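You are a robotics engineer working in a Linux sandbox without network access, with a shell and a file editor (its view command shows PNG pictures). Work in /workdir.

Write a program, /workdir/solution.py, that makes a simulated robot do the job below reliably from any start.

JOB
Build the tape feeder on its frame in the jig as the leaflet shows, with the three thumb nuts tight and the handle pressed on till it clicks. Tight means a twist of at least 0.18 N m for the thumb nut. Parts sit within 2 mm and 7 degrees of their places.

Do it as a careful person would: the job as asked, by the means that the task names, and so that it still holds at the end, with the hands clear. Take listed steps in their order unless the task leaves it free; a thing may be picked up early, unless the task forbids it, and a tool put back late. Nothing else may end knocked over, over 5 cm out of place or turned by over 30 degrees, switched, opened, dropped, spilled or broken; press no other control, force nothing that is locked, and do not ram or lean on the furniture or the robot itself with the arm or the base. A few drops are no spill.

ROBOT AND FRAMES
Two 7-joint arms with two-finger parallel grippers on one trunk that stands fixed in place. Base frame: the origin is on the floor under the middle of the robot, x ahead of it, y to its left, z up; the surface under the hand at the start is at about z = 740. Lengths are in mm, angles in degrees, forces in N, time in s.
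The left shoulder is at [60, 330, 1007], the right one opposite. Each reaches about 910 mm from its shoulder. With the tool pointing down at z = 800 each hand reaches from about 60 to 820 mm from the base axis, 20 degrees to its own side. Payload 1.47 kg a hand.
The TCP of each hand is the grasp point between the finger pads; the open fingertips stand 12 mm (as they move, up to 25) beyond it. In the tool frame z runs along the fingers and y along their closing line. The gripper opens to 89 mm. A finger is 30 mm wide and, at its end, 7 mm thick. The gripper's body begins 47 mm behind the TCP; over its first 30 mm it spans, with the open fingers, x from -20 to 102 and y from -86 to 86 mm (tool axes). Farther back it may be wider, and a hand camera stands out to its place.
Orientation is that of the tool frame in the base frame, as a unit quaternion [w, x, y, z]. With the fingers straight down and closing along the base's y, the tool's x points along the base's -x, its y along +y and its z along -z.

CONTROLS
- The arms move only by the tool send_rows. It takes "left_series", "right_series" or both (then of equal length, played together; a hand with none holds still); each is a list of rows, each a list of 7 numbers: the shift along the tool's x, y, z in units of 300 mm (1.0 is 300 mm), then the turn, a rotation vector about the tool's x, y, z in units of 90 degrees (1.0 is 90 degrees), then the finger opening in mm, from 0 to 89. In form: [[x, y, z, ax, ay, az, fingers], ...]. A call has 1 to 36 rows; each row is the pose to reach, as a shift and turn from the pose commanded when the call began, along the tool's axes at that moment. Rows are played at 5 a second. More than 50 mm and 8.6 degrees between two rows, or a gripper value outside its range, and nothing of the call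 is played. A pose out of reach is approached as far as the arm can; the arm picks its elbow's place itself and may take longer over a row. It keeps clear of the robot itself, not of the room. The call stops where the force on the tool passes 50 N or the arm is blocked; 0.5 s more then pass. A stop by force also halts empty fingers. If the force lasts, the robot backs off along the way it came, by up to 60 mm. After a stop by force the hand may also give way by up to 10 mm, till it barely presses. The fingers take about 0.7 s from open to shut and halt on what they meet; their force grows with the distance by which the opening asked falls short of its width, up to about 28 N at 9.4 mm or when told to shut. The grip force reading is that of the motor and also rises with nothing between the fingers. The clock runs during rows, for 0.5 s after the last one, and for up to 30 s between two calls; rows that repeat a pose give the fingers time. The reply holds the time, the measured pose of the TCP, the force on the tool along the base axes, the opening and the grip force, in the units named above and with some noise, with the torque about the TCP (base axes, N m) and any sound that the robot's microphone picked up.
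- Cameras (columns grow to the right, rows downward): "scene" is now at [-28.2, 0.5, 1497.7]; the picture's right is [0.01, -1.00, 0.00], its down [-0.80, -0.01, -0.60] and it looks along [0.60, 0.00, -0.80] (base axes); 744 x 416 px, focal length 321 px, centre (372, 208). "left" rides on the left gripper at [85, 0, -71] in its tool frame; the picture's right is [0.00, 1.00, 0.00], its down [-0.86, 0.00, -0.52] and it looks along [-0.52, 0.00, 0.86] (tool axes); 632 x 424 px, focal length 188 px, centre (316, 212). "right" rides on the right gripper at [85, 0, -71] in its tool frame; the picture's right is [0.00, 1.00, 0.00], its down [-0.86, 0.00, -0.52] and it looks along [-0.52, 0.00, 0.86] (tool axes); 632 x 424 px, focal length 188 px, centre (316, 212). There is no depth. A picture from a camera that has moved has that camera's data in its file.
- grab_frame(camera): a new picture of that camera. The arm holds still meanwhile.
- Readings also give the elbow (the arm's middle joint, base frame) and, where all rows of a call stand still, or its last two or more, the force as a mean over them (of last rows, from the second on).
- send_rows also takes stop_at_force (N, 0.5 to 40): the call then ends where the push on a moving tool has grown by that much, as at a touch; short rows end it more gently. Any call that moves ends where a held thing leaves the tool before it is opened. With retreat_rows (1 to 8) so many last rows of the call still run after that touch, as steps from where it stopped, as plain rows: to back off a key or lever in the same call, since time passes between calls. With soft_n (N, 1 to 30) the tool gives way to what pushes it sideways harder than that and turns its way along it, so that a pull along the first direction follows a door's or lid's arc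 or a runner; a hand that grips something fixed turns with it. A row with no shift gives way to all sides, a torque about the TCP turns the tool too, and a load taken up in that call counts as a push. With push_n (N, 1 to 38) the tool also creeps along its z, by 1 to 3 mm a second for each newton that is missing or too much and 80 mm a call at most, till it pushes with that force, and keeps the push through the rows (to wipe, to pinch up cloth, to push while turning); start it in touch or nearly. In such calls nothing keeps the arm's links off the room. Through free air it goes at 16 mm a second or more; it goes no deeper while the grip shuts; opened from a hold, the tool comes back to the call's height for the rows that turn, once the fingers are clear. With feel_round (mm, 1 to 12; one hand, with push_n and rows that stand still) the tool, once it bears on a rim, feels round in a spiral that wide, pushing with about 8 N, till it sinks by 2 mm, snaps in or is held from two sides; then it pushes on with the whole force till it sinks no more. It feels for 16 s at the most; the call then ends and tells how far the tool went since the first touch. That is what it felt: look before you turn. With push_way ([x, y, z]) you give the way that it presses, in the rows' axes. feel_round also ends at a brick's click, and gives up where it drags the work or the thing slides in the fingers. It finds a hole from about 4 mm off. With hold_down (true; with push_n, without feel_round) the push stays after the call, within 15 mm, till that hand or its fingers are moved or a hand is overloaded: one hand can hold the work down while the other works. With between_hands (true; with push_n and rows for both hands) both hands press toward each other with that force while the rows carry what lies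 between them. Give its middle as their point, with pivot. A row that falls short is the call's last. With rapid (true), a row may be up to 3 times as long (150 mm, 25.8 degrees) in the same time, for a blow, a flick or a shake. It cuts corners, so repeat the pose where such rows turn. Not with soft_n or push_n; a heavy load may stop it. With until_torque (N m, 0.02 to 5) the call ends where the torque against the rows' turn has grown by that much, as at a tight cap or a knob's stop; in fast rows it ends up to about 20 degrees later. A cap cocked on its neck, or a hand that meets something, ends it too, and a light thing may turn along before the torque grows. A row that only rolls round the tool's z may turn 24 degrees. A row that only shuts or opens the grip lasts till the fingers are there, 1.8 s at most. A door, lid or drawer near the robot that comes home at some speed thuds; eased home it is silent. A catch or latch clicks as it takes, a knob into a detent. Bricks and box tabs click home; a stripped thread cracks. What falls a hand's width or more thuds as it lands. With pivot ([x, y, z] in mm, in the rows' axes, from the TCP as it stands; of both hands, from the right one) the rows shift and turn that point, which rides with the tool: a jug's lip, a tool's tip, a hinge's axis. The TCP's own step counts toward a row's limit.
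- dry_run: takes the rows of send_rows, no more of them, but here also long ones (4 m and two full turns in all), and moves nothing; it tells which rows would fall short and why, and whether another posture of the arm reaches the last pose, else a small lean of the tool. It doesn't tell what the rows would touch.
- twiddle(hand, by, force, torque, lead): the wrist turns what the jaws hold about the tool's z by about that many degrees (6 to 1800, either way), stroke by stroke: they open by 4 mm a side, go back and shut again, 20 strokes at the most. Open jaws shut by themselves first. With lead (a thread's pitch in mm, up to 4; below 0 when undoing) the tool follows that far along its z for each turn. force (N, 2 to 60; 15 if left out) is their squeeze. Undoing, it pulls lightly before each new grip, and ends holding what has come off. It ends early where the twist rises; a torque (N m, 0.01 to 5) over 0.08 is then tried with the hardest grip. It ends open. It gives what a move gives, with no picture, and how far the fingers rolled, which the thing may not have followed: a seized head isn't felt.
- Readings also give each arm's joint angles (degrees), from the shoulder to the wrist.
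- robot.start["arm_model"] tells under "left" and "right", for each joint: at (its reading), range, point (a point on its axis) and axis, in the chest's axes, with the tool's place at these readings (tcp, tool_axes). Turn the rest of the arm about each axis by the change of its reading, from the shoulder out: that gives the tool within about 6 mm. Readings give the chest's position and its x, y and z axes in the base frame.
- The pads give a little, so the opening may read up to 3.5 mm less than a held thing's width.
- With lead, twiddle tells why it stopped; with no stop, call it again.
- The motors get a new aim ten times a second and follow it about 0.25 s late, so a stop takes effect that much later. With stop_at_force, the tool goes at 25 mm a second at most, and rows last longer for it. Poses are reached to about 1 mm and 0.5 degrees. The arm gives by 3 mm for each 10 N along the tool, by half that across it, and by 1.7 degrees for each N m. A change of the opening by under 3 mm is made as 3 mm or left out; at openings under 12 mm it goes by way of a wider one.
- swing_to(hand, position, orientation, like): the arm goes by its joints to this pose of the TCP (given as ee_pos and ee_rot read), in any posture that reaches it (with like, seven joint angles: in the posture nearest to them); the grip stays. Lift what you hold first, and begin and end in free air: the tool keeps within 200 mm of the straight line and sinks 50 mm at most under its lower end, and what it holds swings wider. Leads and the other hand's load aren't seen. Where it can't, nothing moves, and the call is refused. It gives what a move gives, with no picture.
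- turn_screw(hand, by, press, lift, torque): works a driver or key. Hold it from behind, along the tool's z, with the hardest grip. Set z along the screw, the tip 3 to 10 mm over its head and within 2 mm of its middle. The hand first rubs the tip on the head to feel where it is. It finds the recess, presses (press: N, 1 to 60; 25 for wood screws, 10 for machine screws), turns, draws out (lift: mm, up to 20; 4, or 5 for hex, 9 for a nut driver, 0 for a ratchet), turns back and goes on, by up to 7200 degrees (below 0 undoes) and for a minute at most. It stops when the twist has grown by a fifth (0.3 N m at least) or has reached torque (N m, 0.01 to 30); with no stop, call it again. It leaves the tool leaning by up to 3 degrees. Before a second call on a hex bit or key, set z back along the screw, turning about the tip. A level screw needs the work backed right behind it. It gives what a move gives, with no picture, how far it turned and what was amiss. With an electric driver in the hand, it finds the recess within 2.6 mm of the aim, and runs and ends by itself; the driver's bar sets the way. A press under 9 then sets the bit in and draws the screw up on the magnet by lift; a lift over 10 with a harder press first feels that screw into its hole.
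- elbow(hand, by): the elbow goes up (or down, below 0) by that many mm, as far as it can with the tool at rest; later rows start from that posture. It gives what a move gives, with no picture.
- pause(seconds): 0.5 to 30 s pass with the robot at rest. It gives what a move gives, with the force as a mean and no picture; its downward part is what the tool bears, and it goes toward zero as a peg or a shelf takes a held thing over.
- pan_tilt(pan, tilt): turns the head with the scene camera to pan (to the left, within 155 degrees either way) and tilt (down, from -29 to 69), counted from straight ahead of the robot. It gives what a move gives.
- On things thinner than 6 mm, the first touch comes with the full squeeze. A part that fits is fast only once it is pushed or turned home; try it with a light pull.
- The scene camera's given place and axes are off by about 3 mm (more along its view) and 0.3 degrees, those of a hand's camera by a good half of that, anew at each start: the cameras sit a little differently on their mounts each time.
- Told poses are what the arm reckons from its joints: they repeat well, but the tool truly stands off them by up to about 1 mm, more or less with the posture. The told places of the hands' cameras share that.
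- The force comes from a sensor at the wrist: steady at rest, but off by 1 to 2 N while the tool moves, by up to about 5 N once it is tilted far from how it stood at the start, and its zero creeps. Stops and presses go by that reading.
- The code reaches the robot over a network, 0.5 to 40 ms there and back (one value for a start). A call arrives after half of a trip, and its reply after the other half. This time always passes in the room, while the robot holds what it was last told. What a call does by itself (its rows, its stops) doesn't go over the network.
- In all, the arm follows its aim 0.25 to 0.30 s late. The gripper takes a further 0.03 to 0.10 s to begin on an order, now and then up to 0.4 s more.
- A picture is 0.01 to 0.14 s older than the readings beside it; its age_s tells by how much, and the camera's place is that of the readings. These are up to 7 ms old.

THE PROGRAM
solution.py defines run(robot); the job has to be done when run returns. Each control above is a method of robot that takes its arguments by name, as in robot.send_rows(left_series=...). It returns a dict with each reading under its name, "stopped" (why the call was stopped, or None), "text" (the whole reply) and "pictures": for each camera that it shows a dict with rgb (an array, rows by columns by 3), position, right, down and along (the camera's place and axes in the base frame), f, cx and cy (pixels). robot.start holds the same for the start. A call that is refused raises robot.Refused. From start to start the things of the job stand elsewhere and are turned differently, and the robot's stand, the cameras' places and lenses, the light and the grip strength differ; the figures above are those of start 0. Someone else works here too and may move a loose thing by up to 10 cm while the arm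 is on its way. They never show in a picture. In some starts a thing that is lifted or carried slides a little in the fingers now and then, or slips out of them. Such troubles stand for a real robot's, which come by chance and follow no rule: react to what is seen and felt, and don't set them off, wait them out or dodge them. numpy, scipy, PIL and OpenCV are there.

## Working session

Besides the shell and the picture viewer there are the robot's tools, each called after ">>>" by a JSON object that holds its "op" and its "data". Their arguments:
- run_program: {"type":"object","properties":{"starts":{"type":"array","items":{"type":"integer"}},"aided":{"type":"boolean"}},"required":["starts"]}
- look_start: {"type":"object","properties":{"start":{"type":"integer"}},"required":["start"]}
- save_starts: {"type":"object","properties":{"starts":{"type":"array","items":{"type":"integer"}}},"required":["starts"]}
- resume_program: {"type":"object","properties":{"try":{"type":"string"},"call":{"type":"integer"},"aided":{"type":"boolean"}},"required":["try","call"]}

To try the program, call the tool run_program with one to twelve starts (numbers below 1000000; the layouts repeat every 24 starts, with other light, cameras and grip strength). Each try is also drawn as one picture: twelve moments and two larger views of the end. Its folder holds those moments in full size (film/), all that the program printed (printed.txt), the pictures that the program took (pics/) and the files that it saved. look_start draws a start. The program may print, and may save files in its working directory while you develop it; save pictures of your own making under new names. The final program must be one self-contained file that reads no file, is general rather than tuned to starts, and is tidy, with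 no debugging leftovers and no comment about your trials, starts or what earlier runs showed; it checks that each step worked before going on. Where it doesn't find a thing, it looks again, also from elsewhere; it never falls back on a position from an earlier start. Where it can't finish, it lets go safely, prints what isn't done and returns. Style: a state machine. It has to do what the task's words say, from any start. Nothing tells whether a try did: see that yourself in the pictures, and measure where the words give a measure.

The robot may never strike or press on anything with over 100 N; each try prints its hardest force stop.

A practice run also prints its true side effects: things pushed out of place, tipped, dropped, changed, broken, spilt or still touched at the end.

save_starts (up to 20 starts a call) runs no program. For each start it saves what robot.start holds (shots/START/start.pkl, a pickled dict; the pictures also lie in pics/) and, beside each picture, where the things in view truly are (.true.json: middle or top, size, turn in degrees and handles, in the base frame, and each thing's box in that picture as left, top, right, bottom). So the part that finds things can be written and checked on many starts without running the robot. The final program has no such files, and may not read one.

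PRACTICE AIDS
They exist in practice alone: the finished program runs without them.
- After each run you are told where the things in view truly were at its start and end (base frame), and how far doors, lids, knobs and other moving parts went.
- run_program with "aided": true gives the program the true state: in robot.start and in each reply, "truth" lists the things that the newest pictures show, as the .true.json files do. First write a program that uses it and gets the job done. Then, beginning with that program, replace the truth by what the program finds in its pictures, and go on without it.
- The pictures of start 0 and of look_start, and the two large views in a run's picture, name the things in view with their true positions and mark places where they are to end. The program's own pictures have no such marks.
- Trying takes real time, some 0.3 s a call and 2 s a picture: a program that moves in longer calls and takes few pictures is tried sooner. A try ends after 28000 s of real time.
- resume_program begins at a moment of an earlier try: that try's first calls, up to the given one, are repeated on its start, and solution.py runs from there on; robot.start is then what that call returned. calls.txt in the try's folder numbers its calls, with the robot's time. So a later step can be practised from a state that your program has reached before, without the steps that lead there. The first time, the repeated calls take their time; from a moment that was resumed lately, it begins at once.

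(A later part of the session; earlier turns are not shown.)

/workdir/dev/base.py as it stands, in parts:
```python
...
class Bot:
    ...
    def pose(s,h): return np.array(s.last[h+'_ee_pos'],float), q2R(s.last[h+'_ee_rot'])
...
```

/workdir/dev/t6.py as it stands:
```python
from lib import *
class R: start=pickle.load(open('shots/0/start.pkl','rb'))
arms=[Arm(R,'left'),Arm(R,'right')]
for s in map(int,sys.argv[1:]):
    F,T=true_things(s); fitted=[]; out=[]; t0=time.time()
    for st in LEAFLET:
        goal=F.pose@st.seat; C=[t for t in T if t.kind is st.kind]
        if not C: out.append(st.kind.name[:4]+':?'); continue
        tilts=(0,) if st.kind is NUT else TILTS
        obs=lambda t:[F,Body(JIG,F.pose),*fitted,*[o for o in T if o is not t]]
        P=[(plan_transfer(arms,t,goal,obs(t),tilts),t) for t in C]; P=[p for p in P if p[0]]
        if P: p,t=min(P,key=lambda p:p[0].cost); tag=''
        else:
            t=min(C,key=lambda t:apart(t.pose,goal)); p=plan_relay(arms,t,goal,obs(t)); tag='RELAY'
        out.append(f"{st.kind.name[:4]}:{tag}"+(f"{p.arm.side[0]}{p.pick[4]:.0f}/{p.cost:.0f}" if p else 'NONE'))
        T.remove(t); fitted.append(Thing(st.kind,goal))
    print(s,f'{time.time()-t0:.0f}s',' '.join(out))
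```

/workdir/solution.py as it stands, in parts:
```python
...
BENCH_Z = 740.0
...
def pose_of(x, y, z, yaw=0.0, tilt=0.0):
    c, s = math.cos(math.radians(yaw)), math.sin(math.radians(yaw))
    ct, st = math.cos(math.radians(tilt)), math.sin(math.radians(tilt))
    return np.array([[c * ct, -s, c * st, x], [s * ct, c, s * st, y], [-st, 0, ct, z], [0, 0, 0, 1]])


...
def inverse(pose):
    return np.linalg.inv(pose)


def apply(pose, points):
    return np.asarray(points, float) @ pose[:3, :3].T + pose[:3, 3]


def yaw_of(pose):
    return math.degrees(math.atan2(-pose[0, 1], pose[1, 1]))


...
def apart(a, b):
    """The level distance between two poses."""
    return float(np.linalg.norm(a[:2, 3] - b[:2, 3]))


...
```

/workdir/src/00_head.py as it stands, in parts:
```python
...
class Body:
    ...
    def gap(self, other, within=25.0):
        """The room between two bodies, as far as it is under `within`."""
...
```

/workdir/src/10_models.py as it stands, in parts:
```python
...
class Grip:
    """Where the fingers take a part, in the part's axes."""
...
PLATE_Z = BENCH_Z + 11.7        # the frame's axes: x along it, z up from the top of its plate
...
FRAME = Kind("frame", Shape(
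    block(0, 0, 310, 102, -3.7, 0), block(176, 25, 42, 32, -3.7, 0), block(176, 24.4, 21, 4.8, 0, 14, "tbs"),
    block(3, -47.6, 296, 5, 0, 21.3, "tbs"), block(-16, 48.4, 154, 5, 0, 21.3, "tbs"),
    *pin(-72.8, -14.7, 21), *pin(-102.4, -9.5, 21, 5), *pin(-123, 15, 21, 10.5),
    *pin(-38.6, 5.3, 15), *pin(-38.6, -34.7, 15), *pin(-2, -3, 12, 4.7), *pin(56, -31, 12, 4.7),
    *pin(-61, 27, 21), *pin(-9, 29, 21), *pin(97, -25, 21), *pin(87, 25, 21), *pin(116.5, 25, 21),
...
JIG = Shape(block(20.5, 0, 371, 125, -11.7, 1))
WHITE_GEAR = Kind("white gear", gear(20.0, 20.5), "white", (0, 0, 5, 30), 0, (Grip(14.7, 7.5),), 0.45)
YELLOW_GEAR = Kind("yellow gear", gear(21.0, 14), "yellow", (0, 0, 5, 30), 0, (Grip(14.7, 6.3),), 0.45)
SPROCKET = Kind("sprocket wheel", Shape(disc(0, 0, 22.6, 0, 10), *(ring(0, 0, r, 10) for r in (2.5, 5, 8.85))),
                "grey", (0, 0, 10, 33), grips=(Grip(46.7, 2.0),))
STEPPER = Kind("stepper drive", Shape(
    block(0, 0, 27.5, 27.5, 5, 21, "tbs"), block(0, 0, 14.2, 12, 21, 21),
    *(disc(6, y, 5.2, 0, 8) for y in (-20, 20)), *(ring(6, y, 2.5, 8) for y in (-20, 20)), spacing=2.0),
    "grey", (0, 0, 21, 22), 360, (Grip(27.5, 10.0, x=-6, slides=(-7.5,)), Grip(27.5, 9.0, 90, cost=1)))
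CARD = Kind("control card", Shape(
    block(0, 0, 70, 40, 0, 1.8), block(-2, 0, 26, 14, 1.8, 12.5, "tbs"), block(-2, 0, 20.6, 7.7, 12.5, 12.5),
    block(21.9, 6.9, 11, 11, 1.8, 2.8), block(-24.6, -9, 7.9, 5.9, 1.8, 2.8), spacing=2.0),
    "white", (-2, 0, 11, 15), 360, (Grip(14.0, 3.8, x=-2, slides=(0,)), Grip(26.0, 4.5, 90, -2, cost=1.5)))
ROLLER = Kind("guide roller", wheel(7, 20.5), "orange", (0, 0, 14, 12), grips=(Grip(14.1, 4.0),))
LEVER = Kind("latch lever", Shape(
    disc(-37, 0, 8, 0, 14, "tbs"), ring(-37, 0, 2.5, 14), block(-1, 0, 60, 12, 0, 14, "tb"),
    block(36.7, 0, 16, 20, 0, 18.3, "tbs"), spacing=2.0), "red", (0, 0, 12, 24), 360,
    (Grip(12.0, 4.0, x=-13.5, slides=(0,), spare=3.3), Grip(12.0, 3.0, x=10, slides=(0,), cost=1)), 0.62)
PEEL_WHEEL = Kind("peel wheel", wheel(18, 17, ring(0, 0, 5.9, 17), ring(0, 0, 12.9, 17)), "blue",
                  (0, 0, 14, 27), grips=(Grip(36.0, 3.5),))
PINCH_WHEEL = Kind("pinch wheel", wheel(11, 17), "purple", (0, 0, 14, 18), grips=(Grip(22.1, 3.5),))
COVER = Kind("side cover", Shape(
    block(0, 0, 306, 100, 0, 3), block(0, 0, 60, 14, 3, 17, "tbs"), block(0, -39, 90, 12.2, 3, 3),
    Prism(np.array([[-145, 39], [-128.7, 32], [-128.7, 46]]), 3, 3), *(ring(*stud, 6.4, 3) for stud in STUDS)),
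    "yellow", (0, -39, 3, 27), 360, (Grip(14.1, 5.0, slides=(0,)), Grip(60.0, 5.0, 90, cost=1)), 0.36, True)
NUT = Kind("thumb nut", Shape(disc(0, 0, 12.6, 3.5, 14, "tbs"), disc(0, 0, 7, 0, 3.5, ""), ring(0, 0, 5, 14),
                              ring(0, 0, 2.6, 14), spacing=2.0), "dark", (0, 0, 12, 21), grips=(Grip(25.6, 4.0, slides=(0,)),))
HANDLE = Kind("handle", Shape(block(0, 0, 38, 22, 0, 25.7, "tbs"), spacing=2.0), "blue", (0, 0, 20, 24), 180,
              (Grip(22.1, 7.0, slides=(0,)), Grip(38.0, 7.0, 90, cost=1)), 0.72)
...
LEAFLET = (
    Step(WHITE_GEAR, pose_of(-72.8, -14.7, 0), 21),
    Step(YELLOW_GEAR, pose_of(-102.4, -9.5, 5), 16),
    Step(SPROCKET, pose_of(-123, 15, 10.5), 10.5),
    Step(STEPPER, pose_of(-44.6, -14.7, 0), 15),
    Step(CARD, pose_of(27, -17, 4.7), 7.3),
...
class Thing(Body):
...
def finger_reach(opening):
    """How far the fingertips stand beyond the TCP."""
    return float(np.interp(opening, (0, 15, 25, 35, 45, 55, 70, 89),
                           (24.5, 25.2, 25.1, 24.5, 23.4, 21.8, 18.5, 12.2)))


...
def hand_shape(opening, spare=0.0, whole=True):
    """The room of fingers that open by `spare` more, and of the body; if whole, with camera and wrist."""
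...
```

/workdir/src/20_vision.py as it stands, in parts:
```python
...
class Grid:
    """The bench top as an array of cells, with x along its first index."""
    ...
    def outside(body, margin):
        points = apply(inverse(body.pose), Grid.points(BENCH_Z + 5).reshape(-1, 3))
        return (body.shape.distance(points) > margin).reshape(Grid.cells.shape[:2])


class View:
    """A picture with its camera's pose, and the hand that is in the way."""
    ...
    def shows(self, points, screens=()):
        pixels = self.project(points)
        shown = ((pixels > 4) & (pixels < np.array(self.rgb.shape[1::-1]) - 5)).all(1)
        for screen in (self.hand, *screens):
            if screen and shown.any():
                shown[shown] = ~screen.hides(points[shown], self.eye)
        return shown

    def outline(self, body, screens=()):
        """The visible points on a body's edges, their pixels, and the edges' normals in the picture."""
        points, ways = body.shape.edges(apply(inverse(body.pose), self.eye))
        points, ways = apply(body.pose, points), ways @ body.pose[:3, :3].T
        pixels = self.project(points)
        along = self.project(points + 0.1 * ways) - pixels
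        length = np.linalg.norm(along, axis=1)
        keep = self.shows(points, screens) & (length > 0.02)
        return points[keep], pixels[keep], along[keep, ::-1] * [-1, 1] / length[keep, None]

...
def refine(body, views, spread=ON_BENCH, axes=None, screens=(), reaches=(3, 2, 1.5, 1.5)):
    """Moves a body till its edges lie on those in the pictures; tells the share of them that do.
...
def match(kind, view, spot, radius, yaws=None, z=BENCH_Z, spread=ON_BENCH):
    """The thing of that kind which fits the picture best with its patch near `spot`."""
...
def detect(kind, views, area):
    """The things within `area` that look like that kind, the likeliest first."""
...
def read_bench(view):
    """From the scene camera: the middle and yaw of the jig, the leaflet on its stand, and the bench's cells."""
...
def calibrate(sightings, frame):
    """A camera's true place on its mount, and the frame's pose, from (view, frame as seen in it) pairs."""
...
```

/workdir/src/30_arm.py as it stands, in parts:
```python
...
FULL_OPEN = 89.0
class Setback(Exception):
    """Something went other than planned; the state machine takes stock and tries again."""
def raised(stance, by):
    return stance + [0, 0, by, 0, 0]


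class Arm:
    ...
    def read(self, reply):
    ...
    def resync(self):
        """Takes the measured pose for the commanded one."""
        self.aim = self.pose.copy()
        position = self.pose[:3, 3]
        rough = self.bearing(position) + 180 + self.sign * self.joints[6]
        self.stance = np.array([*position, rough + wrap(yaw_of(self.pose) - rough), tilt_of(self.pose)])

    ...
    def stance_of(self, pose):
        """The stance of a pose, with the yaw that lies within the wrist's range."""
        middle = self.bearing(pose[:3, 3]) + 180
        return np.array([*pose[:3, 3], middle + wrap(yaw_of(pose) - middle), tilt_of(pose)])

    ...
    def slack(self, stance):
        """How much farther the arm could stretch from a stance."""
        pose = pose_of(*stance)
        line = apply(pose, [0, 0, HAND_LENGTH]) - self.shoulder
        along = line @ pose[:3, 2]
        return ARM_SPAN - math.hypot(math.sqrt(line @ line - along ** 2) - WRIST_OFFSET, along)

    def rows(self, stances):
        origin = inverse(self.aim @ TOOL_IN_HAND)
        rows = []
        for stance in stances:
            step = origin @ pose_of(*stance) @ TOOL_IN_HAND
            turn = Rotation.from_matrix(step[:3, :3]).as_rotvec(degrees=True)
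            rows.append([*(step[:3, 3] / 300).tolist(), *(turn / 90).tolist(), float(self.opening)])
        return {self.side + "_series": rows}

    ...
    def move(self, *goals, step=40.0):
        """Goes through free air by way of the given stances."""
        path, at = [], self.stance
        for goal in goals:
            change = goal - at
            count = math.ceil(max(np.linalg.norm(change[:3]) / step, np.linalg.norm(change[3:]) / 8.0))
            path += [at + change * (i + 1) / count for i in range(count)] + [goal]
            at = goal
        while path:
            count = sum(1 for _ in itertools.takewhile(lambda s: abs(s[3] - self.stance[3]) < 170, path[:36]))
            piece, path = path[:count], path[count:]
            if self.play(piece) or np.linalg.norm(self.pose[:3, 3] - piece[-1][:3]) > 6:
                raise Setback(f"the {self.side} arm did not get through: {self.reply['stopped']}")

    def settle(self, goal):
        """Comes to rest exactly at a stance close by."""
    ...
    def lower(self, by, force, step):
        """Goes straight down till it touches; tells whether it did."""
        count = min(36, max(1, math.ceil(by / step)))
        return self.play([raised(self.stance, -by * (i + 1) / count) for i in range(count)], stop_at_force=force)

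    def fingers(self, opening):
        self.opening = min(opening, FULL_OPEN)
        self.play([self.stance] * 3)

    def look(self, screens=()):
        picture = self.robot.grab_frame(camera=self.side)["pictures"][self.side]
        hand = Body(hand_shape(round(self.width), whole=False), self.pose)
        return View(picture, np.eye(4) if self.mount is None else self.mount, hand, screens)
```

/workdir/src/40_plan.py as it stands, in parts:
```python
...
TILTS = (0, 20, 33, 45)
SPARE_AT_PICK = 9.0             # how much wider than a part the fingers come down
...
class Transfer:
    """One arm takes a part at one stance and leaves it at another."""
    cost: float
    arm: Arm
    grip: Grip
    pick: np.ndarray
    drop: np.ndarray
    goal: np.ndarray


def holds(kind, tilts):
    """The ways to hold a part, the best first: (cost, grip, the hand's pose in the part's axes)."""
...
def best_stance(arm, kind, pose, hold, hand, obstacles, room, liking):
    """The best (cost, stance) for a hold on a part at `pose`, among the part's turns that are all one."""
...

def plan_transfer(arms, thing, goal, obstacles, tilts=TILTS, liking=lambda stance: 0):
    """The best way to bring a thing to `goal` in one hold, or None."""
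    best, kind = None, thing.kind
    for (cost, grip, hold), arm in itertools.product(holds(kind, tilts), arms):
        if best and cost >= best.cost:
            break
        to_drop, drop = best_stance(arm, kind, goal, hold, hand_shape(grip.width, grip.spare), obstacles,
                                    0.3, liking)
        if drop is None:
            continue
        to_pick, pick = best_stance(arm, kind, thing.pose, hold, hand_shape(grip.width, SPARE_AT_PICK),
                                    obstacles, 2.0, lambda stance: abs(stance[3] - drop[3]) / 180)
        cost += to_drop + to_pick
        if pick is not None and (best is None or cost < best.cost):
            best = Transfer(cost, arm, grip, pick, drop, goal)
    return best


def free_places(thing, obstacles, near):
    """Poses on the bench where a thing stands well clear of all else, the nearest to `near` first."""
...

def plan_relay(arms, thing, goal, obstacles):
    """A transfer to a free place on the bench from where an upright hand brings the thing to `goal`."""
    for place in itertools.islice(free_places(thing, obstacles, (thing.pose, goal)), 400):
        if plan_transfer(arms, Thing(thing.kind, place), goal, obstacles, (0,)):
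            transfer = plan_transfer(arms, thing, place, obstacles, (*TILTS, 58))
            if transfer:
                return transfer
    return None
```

```bash
cd /workdir; python - <<'E'
s=open('src/10_models.py').read()
s=s.replace("Grip(12.0, 4.0, x=-13.5,","Grip(12.0, 4.0, x=-15,")
open('src/10_models.py','w').write(s)
s=open('src/40_plan.py').read()
s=s.replace('''    arm: Arm
    grip: Grip
    pick: np.ndarray
    drop: np.ndarray
    goal: np.ndarray
''','''    arm: Arm
    grip: Grip
    spare: float
    pick: np.ndarray
    drop: np.ndarray
    start: np.ndarray           # the part's poses once it is gripped, and when it is left
    goal: np.ndarray
''')
s=s.replace('''def plan_transfer(arms, thing, goal, obstacles, tilts=TILTS, liking=lambda stance: 0):
    """The best way to bring a thing to `goal` in one hold, or None."""
    best, kind = None, thing.kind
''','''def plan_transfer(arms, thing, goal, obstacles, tilts=TILTS, liking=lambda stance: 0, skew=0):
    """The best way to bring a thing to `goal` in one hold, or None; shutting may turn it by `skew`."""
    best, kind = None, thing.kind
    start, spare = thing.pose @ pose_of(0, 0, 0, skew), SPARE_AT_PICK + 0.8 * abs(skew)
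''')
s=s.replace("best_stance(arm, kind, thing.pose, hold, hand_shape(grip.width, SPARE_AT_PICK),\n                                    obstacles, 2.0, lambda","best_stance(arm, kind, start, hold, hand_shape(grip.width, spare), obstacles,\n                                    2.0, lambda")
s=s.replace("Transfer(cost, arm, grip, pick, drop, goal)","Transfer(cost, arm, grip, spare, pick, drop, start, goal)")
a=s.index('def plan_relay')
s=s[:a]+'''def plan_relay(arms, thing, goal, obstacles):
    """A transfer to a free place on the bench from where an upright hand brings the thing to `goal`."""
    places = (place for place in free_places(thing, obstacles, (thing.pose, goal))
              if plan_transfer(arms, Thing(thing.kind, place), goal, obstacles, (0,)))
    tries = itertools.tee(itertools.islice(places, 80), 5)
    for skew, places in zip((0, 12, -12, 24, -24), tries):
        for place in places:
            transfer = plan_transfer(arms, thing, place, obstacles, (*TILTS, 57), skew=skew)
            if transfer:
                return transfer
    return None
'''
open('src/40_plan.py','w').write(s)
s=open('src/30_arm.py').read()
s=s.replace('''    def rows(self, stances):''','''    def within_reach(self, stance):
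        inward = np.r_[self.shoulder[:2] - stance[:2], 0, 0, 0]
        return next((near for share in np.arange(0, 0.5, 0.01) if self.slack(near := stance + share * inward) > 0),
                    stance)

    def rows(self, stances):''')
s=s.replace("path += [at + change * (i + 1) / count for i in range(count)] + [goal]","path += [self.within_reach(at + change * i / count) for i in range(1, count)] + [goal] * 2")
open('src/30_arm.py','w').write(s)
E
cat > src/50_job.py <<'E'


# ---------------------------------------------------------------- the state machine

TRAVEL_Z = BENCH_Z + 90         # of an empty hand's TCP
CARRY_Z = BENCH_Z + 60          # of a carried part's base
SURVEYS = (((365, 420, 920, 180, 0), (545, 420, 920, 180, 0), (710, 400, 890, 180, 25),
            (710, 140, 890, 180, 25), (545, 140, 920, 180, 0), (365, 140, 920, 180, 0)),
           ((330, 520, 900, 180, 0), (470, 520, 900, 180, 0), (620, 500, 890, 180, 20),
            (740, 280, 900, 180, 35), (620, 280, 890, 180, 10), (620, 30, 890, 180, 15),
            (470, 30, 900, 180, 0), (470, 280, 900, 180, 0), (330, 280, 900, 180, 0), (330, 30, 900, 180, 0)))
SEARCH_ORDER = (COVER, LEVER, PEEL_WHEEL, HANDLE, PINCH_WHEEL, ROLLER, YELLOW_GEAR, STEPPER, SPROCKET, CARD,
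                WHITE_GEAR, NUT)
NUT_TORQUE, NUT_LEAD = 0.26, 0.8
SETBACKS_PER_STEP = 6


class State(Enum):
    ORIENT = auto()
    SURVEY = auto()
    PLAN = auto()
    INSPECT = auto()
    GRASP = auto()
    CARRY = auto()
    SET_DOWN = auto()
    MOUNT = auto()
    SCREW = auto()
    PRESS = auto()
    CHECK = auto()
    RECOVER = auto()
    LEAVE = auto()
    END = auto()


class Job:
    def __init__(self, robot):
        self.robot = robot
        self.arms = [Arm(robot, side) for side in ("left", "right")]
        self.todo = list(LEAFLET)
        self.frame = self.leaflet = self.bench = None
        self.loose, self.fitted = [], []
        self.part = self.transfer = None
        self.held = None            # the part's pose in the hand's axes
        self.setbacks = self.surveys = 0

    def run(self):
        state = State.ORIENT
        while state is not State.END:
            try:
                state = getattr(self, state.name.lower())()
            except (Setback, self.robot.Refused) as trouble:
                print(f"{state.name}: {trouble}")
                self.setbacks += 1
                if state is State.LEAVE:
                    state = State.END
                else:
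                    state = State.RECOVER if self.setbacks <= SETBACKS_PER_STEP else State.LEAVE
        print("not done:", ", ".join(step.kind.name for step in self.todo)) if self.todo else print("done")

    # ---- what is known

    @property
    def step(self):
        return self.todo[0]

    @property
    def arm(self):
        return self.transfer.arm

    @property
    def seat(self):
        return self.frame.pose @ self.step.seat

    @property
    def screens(self):
        return (self.leaflet,) if self.leaflet else ()

    def obstacles(self, but=None):
        things = [thing for thing in self.fitted + self.loose if thing is not but]
        return [self.frame, Body(JIG, self.frame.pose), *self.screens, *things]

    def search(self, views):
        """Looks in the views for the parts that are still to be fitted and whose place is not known."""
        area = self.bench.copy()
        for body in self.obstacles():
            area &= Grid.outside(body, 2)
        for kind in SEARCH_ORDER:
            wanted = sum(step.kind is kind for step in self.todo) - sum(t.kind is kind for t in self.loose)
            for thing in detect(kind, views, area) if wanted > 0 else ():
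                if wanted > 0 and all(thing.gap(other) > -4 for other in self.loose):
                    self.loose.append(thing)
                    area &= Grid.outside(thing, 3)
                    wanted -= 1

    def update(self, view):
        """Checks the loose parts that a view shows well, and looks for those that have left their places."""
        for thing in list(self.loose):
            spot = apply(thing.pose, thing.kind.patch[:3])
            if thing is self.part or view.shows_well(spot, 0.5 * thing.kind.patch[3]):
                self.loose.remove(thing)
                again = match(thing.kind, view, spot[:2], 7)
                if again and again.score > thing.kind.least:
                    self.loose.append(again)
        self.search([view])

    # ---- moving about

    def travel(self, arm, goal, height=TRAVEL_Z):
        """Up, across and down; near the leaflet only straight toward it or away from it."""
        for other in self.arms:
            if other is not arm and np.linalg.norm(other.stance - other.home) > 20:
                self.go(other, other.home, TRAVEL_Z)
        self.go(arm, goal, height)

    def go(self, arm, goal, height):
        start, end = (raised(stance, max(0, height - stance[2])) for stance in (arm.stance, goal))
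        way = [start, end, goal]
        if self.leaflet and np.linalg.norm(end - start) > 30:
            porch = self.leaflet.pose[0, 3] - 175
            way[1:1] = [arm.within_reach(np.r_[porch, stance[1:]]) for stance in (start, end) if stance[0] > porch]
        arm.move(*(stance for before, stance in zip([arm.stance] + way, way) if abs(stance - before).max() > 0.01))

    # ---- states

    def orient(self):
        for arm in self.arms:
            arm.opening = FULL_OPEN
            self.go(arm, arm.home, TRAVEL_Z)
        for pan, tilt in ((0, 50), (10, 58), (-10, 44)):
            self.robot.pan_tilt(pan=pan, tilt=tilt)
            jig, self.leaflet, self.bench = read_bench(View(self.robot.grab_frame(camera="scene")["pictures"]["scene"]))
            if jig is not None:
                for arm in self.arms:
                    self.find_frame(arm, jig)
                return State.SURVEY
        raise Setback("the jig is not to be seen")

    def find_frame(self, arm, jig):
        """Looks at the frame from three sides, which also tells how the camera sits on its mount."""
        arm.mount, sightings = None, []
        spot = jig[:3, 3] + [0, 80 * arm.sign, 85]
        for yaw in (180, 180 - 90 * arm.sign, 180 + 90 * arm.sign):
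            self.travel(arm, arm.within_reach(arm.stance_of(pose_of(*spot, yaw))))
            view = arm.look()
            if sightings:
                seen = Thing(FRAME, sightings[0][1])
                seen = match(FRAME, view, apply(seen.pose, FRAME.patch[:3])[:2], 8, [yaw_of(seen.pose)], PLATE_Z)
            else:
                yaws = [yaw_of(jig) + flip + turn for flip in (0, 180) for turn in np.arange(-6, 6.1, 1.5)]
                seen = match(FRAME, view, jig[:2, 3], 30, yaws, PLATE_Z)
            if not seen or refine(seen, [view], (3, 3, 3, 0.6, 0.6, 1), reaches=(3, 3, 2, 2, 1.5, 1.5)) < FRAME.least:
                raise Setback("the frame is not to be seen in the jig")
            sightings.append((view, seen.pose))
        first = sightings[0][1]
        arm.mount, pose = calibrate(sightings, pose_of(*first[:2, 3], PLATE_Z, yaw_of(first)))
        self.frame = Thing(FRAME, pose)

    def survey(self):
        views = []
        for arm in sorted(self.arms, key=lambda arm: -np.linalg.norm(arm.stance - arm.home)):
            arm.opening = FULL_OPEN
            for stance in SURVEYS[self.surveys % 2]:
                self.travel(arm, np.array(stance, float) * [1, arm.sign, 1, 1, 1])
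                views.append(arm.look(self.screens))
        self.surveys += 1
        self.loose = []
        self.search(views)
        if not any(thing.kind is self.step.kind for thing in self.loose):
            raise Setback(f"no {self.step.kind.name} is to be seen")
        return State.PLAN

    def plan(self):
        if not self.todo:
            return State.LEAVE
        parts = [thing for thing in self.loose if thing.kind is self.step.kind]
        if not parts:
            return State.SURVEY
        self.choose(parts)
        return State.INSPECT

    def choose(self, parts):
        """Plans the transfer of one of the parts: to its seat, or else to a place from where that works."""
        def liking(stance):
            """The camera is to see the frame, not the bench beyond its ends."""
            return max(0, abs(apply(inverse(self.frame.pose) @ pose_of(*stance), [-60, 0, 0])[0]) - 130) / 30

        tilts = (0,) if self.step.kind is NUT else TILTS
        options = [(plan_transfer(self.arms, part, self.seat, self.obstacles(part), tilts, liking), part)
                   for part in parts]
        if not any(transfer for transfer, _ in options):
            options = [(plan_relay(self.arms, part, self.seat, self.obstacles(part)), part) for part in parts]
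        options = [option for option in options if option[0]]
        if not options:
            raise Setback(f"there is no way to take the {self.step.kind.name}")
        self.transfer, self.part = min(options, key=lambda option: option[0].cost)

    def inspect(self):
        """Looks at the part from just over it, and from higher up if it has gone."""
        arm, kind, expected = self.arm, self.step.kind, self.part.pose
        arm.opening = FULL_OPEN
        for height in (62, 160):
            self.travel(arm, arm.within_reach(raised(self.transfer.pick, height)))
            self.update(arm.look(self.screens))
            near = sorted((thing for thing in self.loose if thing.kind is kind),
                          key=lambda thing: apart(thing.pose, expected))
            if near and apart(near[0].pose, expected) < 25 and height < 100:
                self.choose(near[:1])
                return State.GRASP
            if len(near) == sum(step.kind is kind for step in self.todo):
                break
        print(f"the {kind.name} has left its place")
        return State.PLAN

    def grasp(self):
        arm, transfer, part = self.arm, self.transfer, self.part
        arm.opening = transfer.grip.width + transfer.spare
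        above = raised(transfer.pick, 28)
        self.travel(arm, above)
        arm.settle(above)
        if arm.lower(28, 8, 3.5):
            raise Setback(f"the fingers met something on the way to the {part.kind.name}")
        arm.fingers(0)
        if abs(arm.width - transfer.grip.width) > 3:
            raise Setback(f"the fingers missed the {part.kind.name}")
        part.pose = transfer.start
        part.score = refine(part, [arm.look()], (2, 2, 0.01, 0.01, 0.01, 3))
        self.loose.remove(part)
        self.held = inverse(arm.pose) @ part.pose
        return State.CARRY

    def carry(self):
        arm, transfer = self.arm, self.transfer
        height = transfer.pick[2] + CARRY_Z - BENCH_Z
        arm.move(raised(arm.stance, 12), step=6)
        self.travel(arm, raised(transfer.drop, height - transfer.drop[2]), height)
        self.check_hold()
        return State.MOUNT if apart(transfer.goal, self.seat) < 1 else State.SET_DOWN

    def check_hold(self):
        if self.arm.width < self.transfer.grip.width - 3:
            self.held = None
            raise Setback(f"the {self.part.kind.name} has slipped out")

    def track(self, view):
        """Finds how the part now sits between the fingers."""
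        arm, part = self.arm, self.part
        start = arm.pose @ self.held
        axes = pose_of(*apply(arm.pose, [0, 0, -18]), yaw_of(arm.pose))
        trials = []
        for sunk in (0, 3, 6):
            part.pose = pose_of(0, 0, -sunk) @ start
            score = refine(part, [view], (0.3, 0.4, 3, 0.2, 1.0, 0.3), axes)
            trials.append((score - 0.01 * sunk, part.pose))
        part.score, part.pose = max(trials, key=lambda trial: trial[0])
        self.held = inverse(arm.pose) @ part.pose

    def stance_for(self, goal):
        """The stance that puts the held part at `goal`, or at a turn of it that is all one."""
        turn = yaw_of(inverse(goal) @ self.arm.pose @ self.held)
        period = self.part.kind.period
        turn = period * round(turn / period) if period else turn
        return self.arm.stance_of(goal @ pose_of(0, 0, 0, turn) @ inverse(self.held))

    def seat_in(self, view, screens=()):
        """The seat's pose as this view shows it."""
        frame = Thing(FRAME, self.frame.pose)
        screens = [thing for thing in (*self.fitted, *screens) if not thing.kind.clear]
        frame.score = refine(frame, [view], (1, 1, 0.6, 0.15, 0.15, 0.3), self.seat, screens)
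        return frame.pose @ self.step.seat

    def set_down(self):
        arm = self.arm
        self.track(arm.look())
        goal = self.stance_for(self.transfer.goal)
        arm.move(raised(goal, 10))
        arm.lower(16, 4, 1.2)
        self.let_go()
        self.part.pose = self.transfer.goal
        self.loose.append(self.part)
        return State.PLAN

    def let_go(self):
        arm = self.arm
        arm.fingers(self.transfer.grip.width + self.transfer.grip.spare)
        self.held = None
        arm.move(raised(arm.stance, 24), step=8)

    def mount(self):
        arm, entry = self.arm, self.step.entry
        for height in (entry + 8, entry + 4):
            view = arm.look()
            self.track(view)
            goal = self.stance_for(self.seat_in(view, [self.part]))
            arm.resync()
            arm.move(raised(goal, height), step=10)
            arm.settle(raised(goal, height))
        self.check_hold()
        if self.step.kind is NUT:
            arm.lower(12, 3, 0.8)
            return State.SCREW
        self.insert(goal)
        self.let_go()
        return State.PRESS if self.step.kind is HANDLE else State.CHECK

    def insert(self, goal):
        """Lowers the part over its pins, giving way to what pushes it aside."""
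        arm = self.arm
        rest = arm.force
        for _ in range(6):
            touched = arm.lower(arm.stance[2] - goal[2] + 1.5, 5, 1.5)
            left = arm.pose[2, 3] - goal[2]
            if not touched or left < 1.5 or (self.step.kind is HANDLE and left < self.step.entry - 4):
                return
            push = arm.force - rest
            arm.move(arm.stance + [*(0.15 * push[:2]), 0.5, 0, 0])
        raise Setback(f"the {self.part.kind.name} does not go down on its seat")

    def screw(self):
        arm = self.arm
        for _ in range(6):
            arm.read(self.robot.twiddle(hand=arm.side, by=1080, force=15, torque=NUT_TORQUE, lead=NUT_LEAD))
            if arm.reply["stopped"]:
                break
        arm.resync()
        arm.opening = arm.width
        self.held = None
        arm.move(raised(arm.stance, 24), step=8)
        return State.CHECK

    def press(self):
        arm = self.arm
        arm.fingers(0)
        top = self.seat[2, 3] + 25.7 + finger_reach(0)
        arm.lower(arm.stance[2] - top + 14, 38, 1.0)
        arm.move(raised(arm.stance, 24), step=8)
        return State.CHECK

    def check(self):
        """Makes sure, by a look, that the part is down on its seat."""
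        arm, kind = self.arm, self.step.kind
        arm.move(raised(arm.stance, 26))
        arm.fingers(FULL_OPEN)
        view = arm.look()
        seat = self.seat_in(view, [Thing(kind, self.seat)])
        part = Thing(kind, seat)
        part.score = refine(part, [view], (0.3, 0.3, 3, 1, 1, 2), screens=[t for t in self.fitted if not t.kind.clear])
        self.last = part, seat
        self.fitted.append(Thing(kind, self.seat))
        self.todo.pop(0)
        self.setbacks, self.part = 0, None
        print(f"{kind.name} fitted")
        return State.PLAN

    def recover(self):
        return State.LEAVE

    def leave(self):
        for arm in self.arms:
            if arm.opening == 0:
                arm.fingers(arm.width + 6)
            self.go(arm, arm.home, TRAVEL_Z)
        return State.END


def run(robot):
    Job(robot).run()
E
python - <<'E'
s=open('/workdir/src/20_vision.py').read()
s=s.replace('''    def outline(self, body''','''    def shows_well(self, point, radius):
        """Whether all round a point on the bench shows from close by and not too aslant."""
        offset = point - self.eye
        around = point + (radius + 12) * np.array([[1, 0, 0], [-1, 0, 0], [0, 1, 0], [0, -1, 0], [0, 0, 0]])
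        return np.linalg.norm(offset[:2]) < -offset[2] and self.shows(around, self.screens).all()

    def outline(self, body''')
open('/workdir/src/20_vision.py','w').write(s)
E
cat > dev/hook.py <<'E'


# ======== development only
import pickle, traceback
_LOG=[]; _OUT=open('trace.txt','w')
def _t(*a): print(*a,file=_OUT,flush=True)
def _f(v,n=1): return '['+' '.join(f'{x:.{n}f}' for x in np.ravel(v))+']'
def _six(p): return _f(np.r_[p[:3,3],Rotation.from_matrix(p[:3,:3]).as_rotvec(degrees=True)],2)
class _Robot:
    def __init__(s,r): s.r=r; s.start=r.start; s.Refused=r.Refused; s.n=0; s.job=None; s.time=0
    def __getattr__(s,name):
        def call(**kw):
            rep=getattr(s.r,name)(**kw); s.n+=1; s.time=rep.get('time_s',s.time)
            if name=='grab_frame':
                a=[a for a in s.job.arms if a.side==kw['camera']]
                _LOG.append((s.state,kw['camera'],a[0].pose if a else None,a[0].width if a else None,rep['pictures'][kw['camera']],dict(n=s.n,step=len(LEAFLET)-len(s.job.todo),held=s.job.held,mount=a[0].mount if a else None,frame=s.job.frame.pose if s.job.frame else None)))
                _t(f'  {s.n} pic {len(_LOG)-1} {kw["camera"]}')
            else:
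                side=kw.get('hand') or ('left' if 'left_series' in kw else 'right')
                o={k:v for k,v in kw.items() if 'series' not in k}; rows=kw.get(side+'_series',[])
                known=[k for k in rep if not k.startswith(('left_','right_')) and k not in('stopped','text','time_s','truth','pictures','chest position','chest axes','head pan, tilt')]
                if side+'_ee_pos' in rep: _t(f'  {s.n} t{s.time:.0f} {name if name!="send_rows" else len(rows)} {side[0]} {o or ""} p{_f(rep[side+"_ee_pos"])} F{_f(rep[side+"_force"])} T{_f(rep[side+"_wrist_torque"],2)} w{rep[side+"_gripper_width"]} j7 {rep[side+"_joint angles"][6]}',(rep['stopped'] or '')[:260],{k:rep[k] for k in known} or '')
            return rep
        return call
def _wrap(name):
    f=getattr(Job,name)
    def g(self,*a,**k):
        if name.upper() in State.__members__:
            self.robot.state=name; _t(name.upper(),self.step.kind.name if self.todo else '')
        before=self.held
        try: r=f(self,*a,**k)
        except Setback as e: _t('  !! SETBACK',e); raise
        if name=='choose': t=self.transfer; _t('  plan',t.arm.side,f'cost {t.cost:.1f} w{t.grip.width}',_f(t.pick),_f(t.drop),'part',_f(self.part.pose[:2,3]),f'{yaw_of(self.part.pose):.1f} score {self.part.score:.2f}')
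        if name=='survey': _t('  found',[(t.kind.name[:5],*map(round,t.pose[:2,3]),round(t.score,2)) for t in self.loose])
        if name=='find_frame': _t('  mount',_six(a[0].mount),'frame',_six(self.frame.pose))
        if name=='grasp': _t('  held',_six(self.held),f'score {self.part.score:.2f} moved',_six(inverse(self.transfer.start)@self.part.pose))
        if name=='track': _t('  track',_six(self.held@inverse(before)),'d',_f(self.held[:3,3]-before[:3,3],2),f'score {self.part.score:.2f}')
        if name=='seat_in': _t('  seat',_six(inverse(self.seat)@r))
        if name=='stance_for': _t('  goal',_f(r,2))
        if name=='check' and hasattr(self,'last'): p,s=self.last; _t('  checked',_six(inverse(s)@p.pose),f'score {p.score:.2f}')
        return r
    setattr(Job,name,g)
for _n in [s.name.lower() for s in State if s is not State.END]+['choose','find_frame','track','seat_in','stance_for']: _wrap(_n)
def run(robot):
    r=_Robot(robot); job=r.job=Job(r)
    try:
        if 'PREPARE' in globals(): PREPARE(job)
        job.run()
    except Exception: _t(traceback.format_exc()); raise
    finally: pickle.dump(_LOG,open('log.pkl','wb'))
E
cat > mk.sh <<'E'
cat src/[0-8]*.py dev/hook.py "$@" > solution.py && python -c "import ast;ast.parse(open('solution.py').read())"
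E
sh mk.sh; python dev/t6.py 1 14 | cut -c1-300
```

```text
1 2s whit:l-0/0 yell:l-0/0 spro:l20/4 step:l-0/3 cont:l-0/2 guid:l-0/0 guid:l45/10 latc:r-0/3 pinc:r-0/1 peel:r20/4 side:RELAYl45/9 thum:r-0/0 thum:r-0/0 thum:RELAYr20/3 hand:RELAYr20/5
14 7s whit:l-0/0 yell:l-0/1 spro:l-0/0 step:RELAYl20/4 cont:l-0/1 guid:l-0/0 guid:l45/10 latc:l-0/3 pinc:r-0/2 peel:l-0/1 side:l-0/1 thum:l-0/1 thum:r-0/0 thum:r-0/0 hand:RELAYr57/12
```

>>> {"op": "run_program", "data": {"starts": [28]}}

```text
start 28: the program ran to its end; ended at 192 s after 134 calls; force stops 0; side effects: none; picture: runs/011_start28/film.png
truly, at the start (base frame, mm): white gear middle [625.0, 248.0, 751.0], turned -149.0 degrees; yellow gear middle [397.0, 415.0, 747.0], turned 165.0 degrees; sprocket wheel middle [535.0, 219.0, 745.0], turned -177.0 degrees; stepper drive middle [743.0, 162.0, 751.0], turned -49.0 degrees; feeder control card middle [398.0, 279.0, 746.0], turned -5.0 degrees; guide roller middle [593.0, 404.0, 750.0], turned 13.0 degrees; guide roller middle [690.0, 406.0, 750.0], turned -27.0 degrees; peel wheel middle [635.0, -321.0, 749.0], turned 128.0 degrees; pinch wheel middle [756.0, -315.0, 749.0], turned -99.0 degrees; latch lever middle [709.0, -487.0, 749.0], turned 52.0 degrees; feeder side cover middle [761.0, -70.0, 748.0], turned -83.0 degrees; thumb nut middle [414.0, -12.0, 747.0], turned 159.0 degrees; thumb nut middle [415.0, -247.0, 747.0], turned -163.0 degrees; thumb nut middle [547.0, -306.0, 747.0], turned -159.0 degrees; feeder handle middle [631.0, -397.0, 753.0], turned -177.0 degrees; feeder frame middle [576.0, -2.0, 766.0], turned -90.0 degrees
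truly, at the end (base frame, mm): white gear middle [561.0, 92.0, 762.0], turned -154.0 degrees; yellow gear middle [566.0, 122.0, 764.0], turned 120.0 degrees; sprocket wheel middle [590.0, 142.0, 768.0], turned -102.0 degrees; stepper drive middle [743.0, 162.0, 751.0], turned -49.0 degrees; feeder control card middle [398.0, 279.0, 746.0], turned -5.0 degrees; guide roller middle [593.0, 404.0, 750.0], turned 13.0 degrees; peel wheel middle [635.0, -321.0, 749.0], turned 128.0 degrees; pinch wheel middle [756.0, -315.0, 749.0], turned -99.0 degrees; latch lever middle [709.0, -487.0, 749.0], turned 52.0 degrees; feeder side cover middle [761.0, -70.0, 748.0], turned -83.0 degrees; thumb nut middle [414.0, -12.0, 747.0], turned 159.0 degrees; thumb nut middle [415.0, -247.0, 747.0], turned -163.0 degrees; thumb nut middle [547.0, -306.0, 747.0], turned -159.0 degrees; feeder handle middle [631.0, -397.0, 753.0], turned -177.0 degrees
white gear fitted
yellow gear fitted
MOUNT: the sprocket wheel does not go down on its seat
not done: sprocket wheel, stepper drive, control card, guide roller, guide roller, latch lever, pinch wheel, peel wheel, side cover, thumb nut, thumb nut, thumb nut, handle
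```

```bash
cd /workdir; grep -v "^  [0-9]* pic" runs/011_start28/trace.txt | awk '/^PLAN/{p=1} p||/mount|found/' | cut -c1-210 | sed 's/stopped in row/row/; s/the force on the tool changed.*//' | awk '/^PLAN yellow/{q=1} /^MOUNT sprocket/{q=0} !q||/held|track|seat|checked|stop_at/'
```

```text
  mount [0.09 1.65 3.44 0.02 -0.01 -0.01] frame [575.66 18.75 751.70 -0.00 -0.00 -90.21]
  mount [0.82 -1.82 -2.20 0.08 0.04 -0.01] frame [575.96 18.60 751.70 -0.00 -0.00 -90.15]
  found [('side ', 762, -71, np.float64(0.69)), ('latch', 710, -487, np.float64(0.94)), ('peel ', 635, -322, np.float64(0.96)), ('handl', 631, -397, np.float64(0.91)), ('pinch', 756, -316, np.float64(0.97)), ('
PLAN white gear
  plan left cost 0.0 w14.7 [624.9 247.8 772.7 166.9 0.0] [561.4 91.4 784.4 164.9 -0.0] part [624.9 247.8] 1.9 score 0.71
INSPECT white gear
  47 t84 9 l  p[625.6 247.9 834.1] F[0.4 -0.2 0.0] T[0.01 0.07 0.02] w88.8 j7 -10.4  {"left joints allow a turn about the tool's z of": [200.0, -210.0]}
  plan left cost 0.0 w14.7 [624.7 247.7 772.7 170.9 -0.0] [561.4 91.4 784.4 164.9 -0.0] part [624.7 247.7] 5.9 score 0.72
GRASP white gear
  49 t86 4 l  p[624.6 247.5 800.5] F[0.3 0.0 0.2] T[-0.02 0.06 0.01] w24.0 j7 -7.3  {"left joints allow a turn about the tool's z of": [210.0, -210.0]}
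  50 t87 2 l  p[624.3 247.6 800.4] F[0.1 -0.1 0.1] T[0.01 0.04 0.02] w24.0 j7 -6.8  {"left joints allow a turn about the tool's z of": [210.0, -210.0]}
  51 t88 2 l  p[625.2 247.5 800.7] F[0.2 0.2 0.3] T[-0.03 0.05 0.02] w24.0 j7 -7.3  {"left joints allow a turn about the tool's z of": [210.0, -210.0]}
  52 t89 2 l  p[625.1 247.5 800.7] F[0.2 0.3 0.3] T[-0.04 0.06 0.02] w24.0 j7 -7.3  {"left joints allow a turn about the tool's z of": [210.0, -210.0]}
  53 t91 8 l {'stop_at_force': 8} p[624.7 248.3 773.3] F[0.6 0.1 0.1] T[-0.03 0.09 0.02] w24.0 j7 -7.8  {"left joints allow a turn about the tool's z of": [210.0, -210.0]}
  54 t93 3 l  p[624.5 248.3 773.2] F[0.1 -0.1 0.2] T[0.00 0.04 0.02] w14.7 j7 -7.8  {"left joints allow a turn about the tool's z of": [210.0, -210.0]}
  held [-0.62 0.26 -33.20 0.50 -0.02 -165.32] score 0.76 moved [0.57 0.16 0.00 -0.00 -0.00 -0.49]
CARRY white gear
  56 t94 3 l  p[624.8 248.3 785.1] F[0.2 0.0 0.1] T[-0.01 0.04 0.01] w14.7 j7 -7.6  {"left joints allow a turn about the tool's z of": [210.0, -210.0]}
  57 t96 9 l  p[561.0 91.7 832.3] F[0.1 0.0 0.0] T[-0.02 0.04 0.02] w14.7 j7 7.6  {"left joints allow a turn about the tool's z of": [220.0, -200.0]}
MOUNT white gear
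  track [-0.21 -0.03 -0.07 0.01 0.35 0.00] d [-0.42 -0.03 -0.07] score 0.73
  seat [-0.26 -0.04 -0.09 -0.22 0.10 -0.11]
  goal [560.59 92.12 784.89 164.94 -0.24]
  59 t98 3 l  p[560.7 91.8 814.1] F[0.2 0.2 0.6] T[-0.03 0.05 0.02] w14.7 j7 7.2  {"left joints allow a turn about the tool's z of": [220.0, -200.0]}
  60 t99 2 l  p[560.7 92.6 813.9] F[0.1 0.1 0.2] T[-0.02 0.04 0.00] w14.7 j7 6.2  {"left joints allow a turn about the tool's z of": [220.0, -200.0]}
  61 t100 2 l  p[561.0 91.6 813.9] F[0.3 0.1 0.1] T[-0.02 0.07 0.02] w14.7 j7 7.0  {"left joints allow a turn about the tool's z of": [220.0, -200.0]}
  62 t101 2 l  p[560.7 92.5 813.9] F[0.1 -0.1 0.1] T[0.01 0.01 0.01] w14.7 j7 7.2  {"left joints allow a turn about the tool's z of": [220.0, -200.0]}
  track [-0.09 -0.12 -0.02 -0.03 0.56 -0.00] d [-0.41 -0.13 -0.01] score 0.82
  seat [-0.16 -0.30 -0.11 -0.20 -0.05 -0.07]
  goal [560.20 92.01 784.89 165.07 -0.75]
  64 t102 2 l  p[559.8 91.8 809.7] F[-0.1 -0.1 0.1] T[0.00 0.02 0.02] w14.7 j7 6.5  {"left joints allow a turn about the tool's z of": [220.0, -200.0]}
  65 t103 2 l  p[560.1 92.3 809.8] F[0.2 0.1 0.3] T[-0.02 0.03 0.02] w14.7 j7 7.2  {"left joints allow a turn about the tool's z of": [220.0, -200.0]}
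  66 t104 2 l  p[560.1 92.3 809.7] F[0.3 0.0 0.2] T[0.00 0.05 0.01] w14.7 j7 7.2  {"left joints allow a turn about the tool's z of": [220.0, -200.0]}
  67 t104 2 l  p[560.0 91.5 810.4] F[0.1 -0.1 -0.1] T[0.00 0.02 0.01] w14.7 j7 6.9  {"left joints allow a turn about the tool's z of": [220.0, -200.0]}
  68 t109 18 l {'stop_at_force': 5} p[560.8 91.7 784.9] F[-0.1 0.1 1.0] T[-0.01 0.01 0.02] w14.7 j7 6.5 row 18 (left hand): 
  69 t110 3 l  p[560.9 91.6 784.9] F[0.1 0.0 0.5] T[-0.02 0.01 0.02] w20.7 j7 6.5  {"left joints allow a turn about the tool's z of": [220.0, -200.0]}
  70 t111 4 l  p[560.5 91.5 808.9] F[0.1 0.1 0.0] T[-0.02 0.04 0.01] w20.7 j7 6.9  {"left joints allow a turn about the tool's z of": [220.0, -200.0]}
CHECK white gear
  71 t112 2 l  p[560.4 91.0 835.0] F[0.4 -0.6 0.5] T[0.06 0.08 0.01] w20.7 j7 7.3  {"left joints allow a turn about the tool's z of": [220.0, -200.0]}
  72 t114 3 l  p[560.3 90.9 834.7] F[0.2 -0.4 0.4] T[0.04 0.05 0.02] w88.8 j7 7.4  {"left joints allow a turn about the tool's z of": [220.0, -200.0]}
  seat [0.09 -0.16 -0.10 -0.30 0.13 -0.09]
  checked [0.26 0.18 0.80 -1.21 -0.01 0.16] score 0.83
  80 t125 8 l {'stop_at_force': 8} p[397.2 413.6 771.2] F[0.0 -0.1 0.6] T[0.01 0.02 0.03] w23.7 j7 -43.2  {"left joints allow a turn about the tool's z of": [130.0, -220.0]}
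  held [-0.09 0.12 -31.30 0.01 0.31 -149.48] score 0.84 moved [-0.07 -0.46 0.00 0.00 0.00 0.12]
  track [-0.12 -0.02 -3.30 0.02 -0.15 0.00] d [-0.03 -0.01 -3.30] score 0.85
  seat [0.08 -0.45 0.07 -0.05 0.11 -0.04]
  track [-0.07 0.19 0.08 0.04 0.04 0.00] d [-0.10 0.22 0.08] score 0.86
  seat [0.14 -0.41 -0.05 -0.05 0.11 -0.08]
  95 t142 15 l {'stop_at_force': 5} p[566.2 120.7 791.2] F[-0.6 0.3 3.1] T[0.00 0.03 0.03] w14.7 j7 -55.3  {"left joints allow a turn about the tool's z of": [160.0, -260.0]}
  seat [-0.17 -0.56 -0.04 -0.04 0.08 0.01]
  checked [0.35 -0.01 0.99 -0.24 0.93 -0.11] score 0.90
  106 t157 8 l {'stop_at_force': 8} p[534.3 217.8 765.6] F[0.3 0.0 0.7] T[0.00 0.06 0.01] w55.5 j7 -66.0  {"left joints allow a turn about the tool's z of": [150.0, -280.0]}
  held [-0.38 0.02 -25.60 -0.26 -0.00 -104.62] score 0.94 moved [-0.81 -1.03 0.00 0.00 0.00 -0.00]
MOUNT sprocket wheel
  track [-0.30 -0.01 0.97 -0.01 -0.39 0.00] d [-0.13 -0.01 0.97] score 0.96
  seat [-0.24 -0.61 0.25 -0.36 0.18 -0.07]
  goal [590.22 141.81 787.07 179.31 -0.15]
  112 t164 4 l  p[590.3 141.5 805.7] F[0.1 0.0 -1.0] T[0.01 0.02 0.02] w45.9 j7 10.1  {"left joints allow a turn about the tool's z of": [230.0, -190.0]}
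  113 t165 2 l  p[590.0 142.6 805.1] F[0.0 -0.1 -1.0] T[0.02 0.01 0.01] w45.9 j7 10.0  {"left joints allow a turn about the tool's z of": [230.0, -190.0]}
  114 t166 2 l  p[590.2 141.5 805.7] F[0.1 0.1 -0.9] T[-0.02 0.02 0.03] w45.9 j7 10.1  {"left joints allow a turn about the tool's z of": [230.0, -190.0]}
  115 t167 2 l  p[590.3 141.5 805.3] F[0.4 0.0 -1.0] T[-0.01 0.07 0.03] w45.9 j7 10.5  {"left joints allow a turn about the tool's z of": [230.0, -190.0]}
  track [-0.32 0.35 0.09 -0.01 -0.41 -0.00] d [-0.15 0.35 0.08] score 0.94
  seat [-0.08 -0.60 -0.14 -0.32 -0.02 -0.04]
  goal [589.90 142.09 786.60 179.32 0.30]
  117 t168 2 l  p[589.8 142.4 801.9] F[0.0 -0.3 -0.8] T[0.03 0.01 0.01] w45.9 j7 10.0  {"left joints allow a turn about the tool's z of": [230.0, -190.0]}
  118 t169 2 l  p[590.1 142.1 800.1] F[0.0 -0.2 -0.8] T[0.03 0.02 0.01] w45.9 j7 10.0  {"left joints allow a turn about the tool's z of": [230.0, -190.0]}
  119 t170 2 l  p[589.8 141.4 802.1] F[0.1 -0.1 -1.0] T[0.01 0.03 0.01] w45.9 j7 10.1  {"left joints allow a turn about the tool's z of": [230.0, -190.0]}
  120 t171 2 l  p[590.0 142.6 800.3] F[0.0 -0.1 -1.0] T[0.00 0.01 0.02] w45.9 j7 10.0  {"left joints allow a turn about the tool's z of": [230.0, -190.0]}
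  121 t174 11 l {'stop_at_force': 5} p[590.3 142.3 788.2] F[0.5 -0.5 0.4] T[0.03 0.04 0.02] w45.9 j7 9.7 row 11 (left hand): 
  122 t175 2 l  p[590.2 142.0 788.5] F[0.9 -1.2 -1.0] T[0.05 0.05 0.01] w45.9 j7 10.2  {"left joints allow a turn about the tool's z of": [230.0, -190.0]}
  123 t177 3 l {'stop_at_force': 5} p[590.6 142.2 788.2] F[-0.1 -0.3 0.8] T[0.03 0.06 0.02] w45.9 j7 10.2 row 3 (left hand): 
  124 t178 2 l  p[590.2 142.2 788.6] F[0.6 -0.5 -0.4] T[0.01 -0.01 0.02] w45.9 j7 9.7  {"left joints allow a turn about the tool's z of": [230.0, -190.0]}
  125 t179 3 l {'stop_at_force': 5} p[590.4 142.1 788.2] F[0.1 -0.2 0.8] T[0.01 0.01 0.02] w45.9 j7 9.8 row 3 (left hand): 
  126 t180 2 l  p[590.2 142.2 788.5] F[0.0 -0.2 -0.4] T[0.02 0.01 0.01] w45.9 j7 9.8  {"left joints allow a turn about the tool's z of": [230.0, -190.0]}
  127 t181 3 l {'stop_at_force': 5} p[590.4 142.2 788.2] F[-0.4 0.0 0.7] T[0.00 0.00 0.02] w45.9 j7 9.8 row 3 (left hand): 
  128 t182 2 l  p[590.2 142.2 788.6] F[-0.1 0.0 -0.6] T[-0.02 -0.01 0.02] w45.9 j7 9.8  {"left joints allow a turn about the tool's z of": [230.0, -190.0]}
  129 t184 3 l {'stop_at_force': 5} p[590.4 142.2 788.1] F[0.0 0.2 0.9] T[-0.02 0.05 0.02] w45.9 j7 9.8 row 3 (left hand): 
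  130 t185 2 l  p[590.2 142.0 788.6] F[0.5 -0.1 -0.8] T[-0.02 0.06 0.03] w45.9 j7 10.8  {"left joints allow a turn about the tool's z of": [230.0, -190.0]}
  131 t186 3 l {'stop_at_force': 5} p[590.5 142.1 788.1] F[0.1 0.2 0.6] T[-0.02 0.11 0.02] w45.9 j7 10.8 row 3 (left hand): 
  132 t187 2 l  p[590.2 142.1 789.2] F[2.4 -0.3 -1.4] T[-0.01 -0.03 0.01] w45.9 j7 10.3  {"left joints allow a turn about the tool's z of": [230.0, -190.0]}
  !! SETBACK the sprocket wheel does not go down on its seat
RECOVER sprocket wheel
LEAVE sprocket wheel
  133 t188 3 l  p[590.0 142.0 789.0] F[0.2 -0.4 0.2] T[0.06 0.05 0.01] w51.6 j7 10.1  {"left joints allow a turn about the tool's z of": [230.0, -190.0]}
  134 t192 17 l  p[340.2 561.5 950.1] F[-0.1 -0.7 0.6] T[0.09 -0.01 0.00] w51.6 j7 -21.8  {"left joints allow a turn about the tool's z of": [190.0, -210.0]}
```

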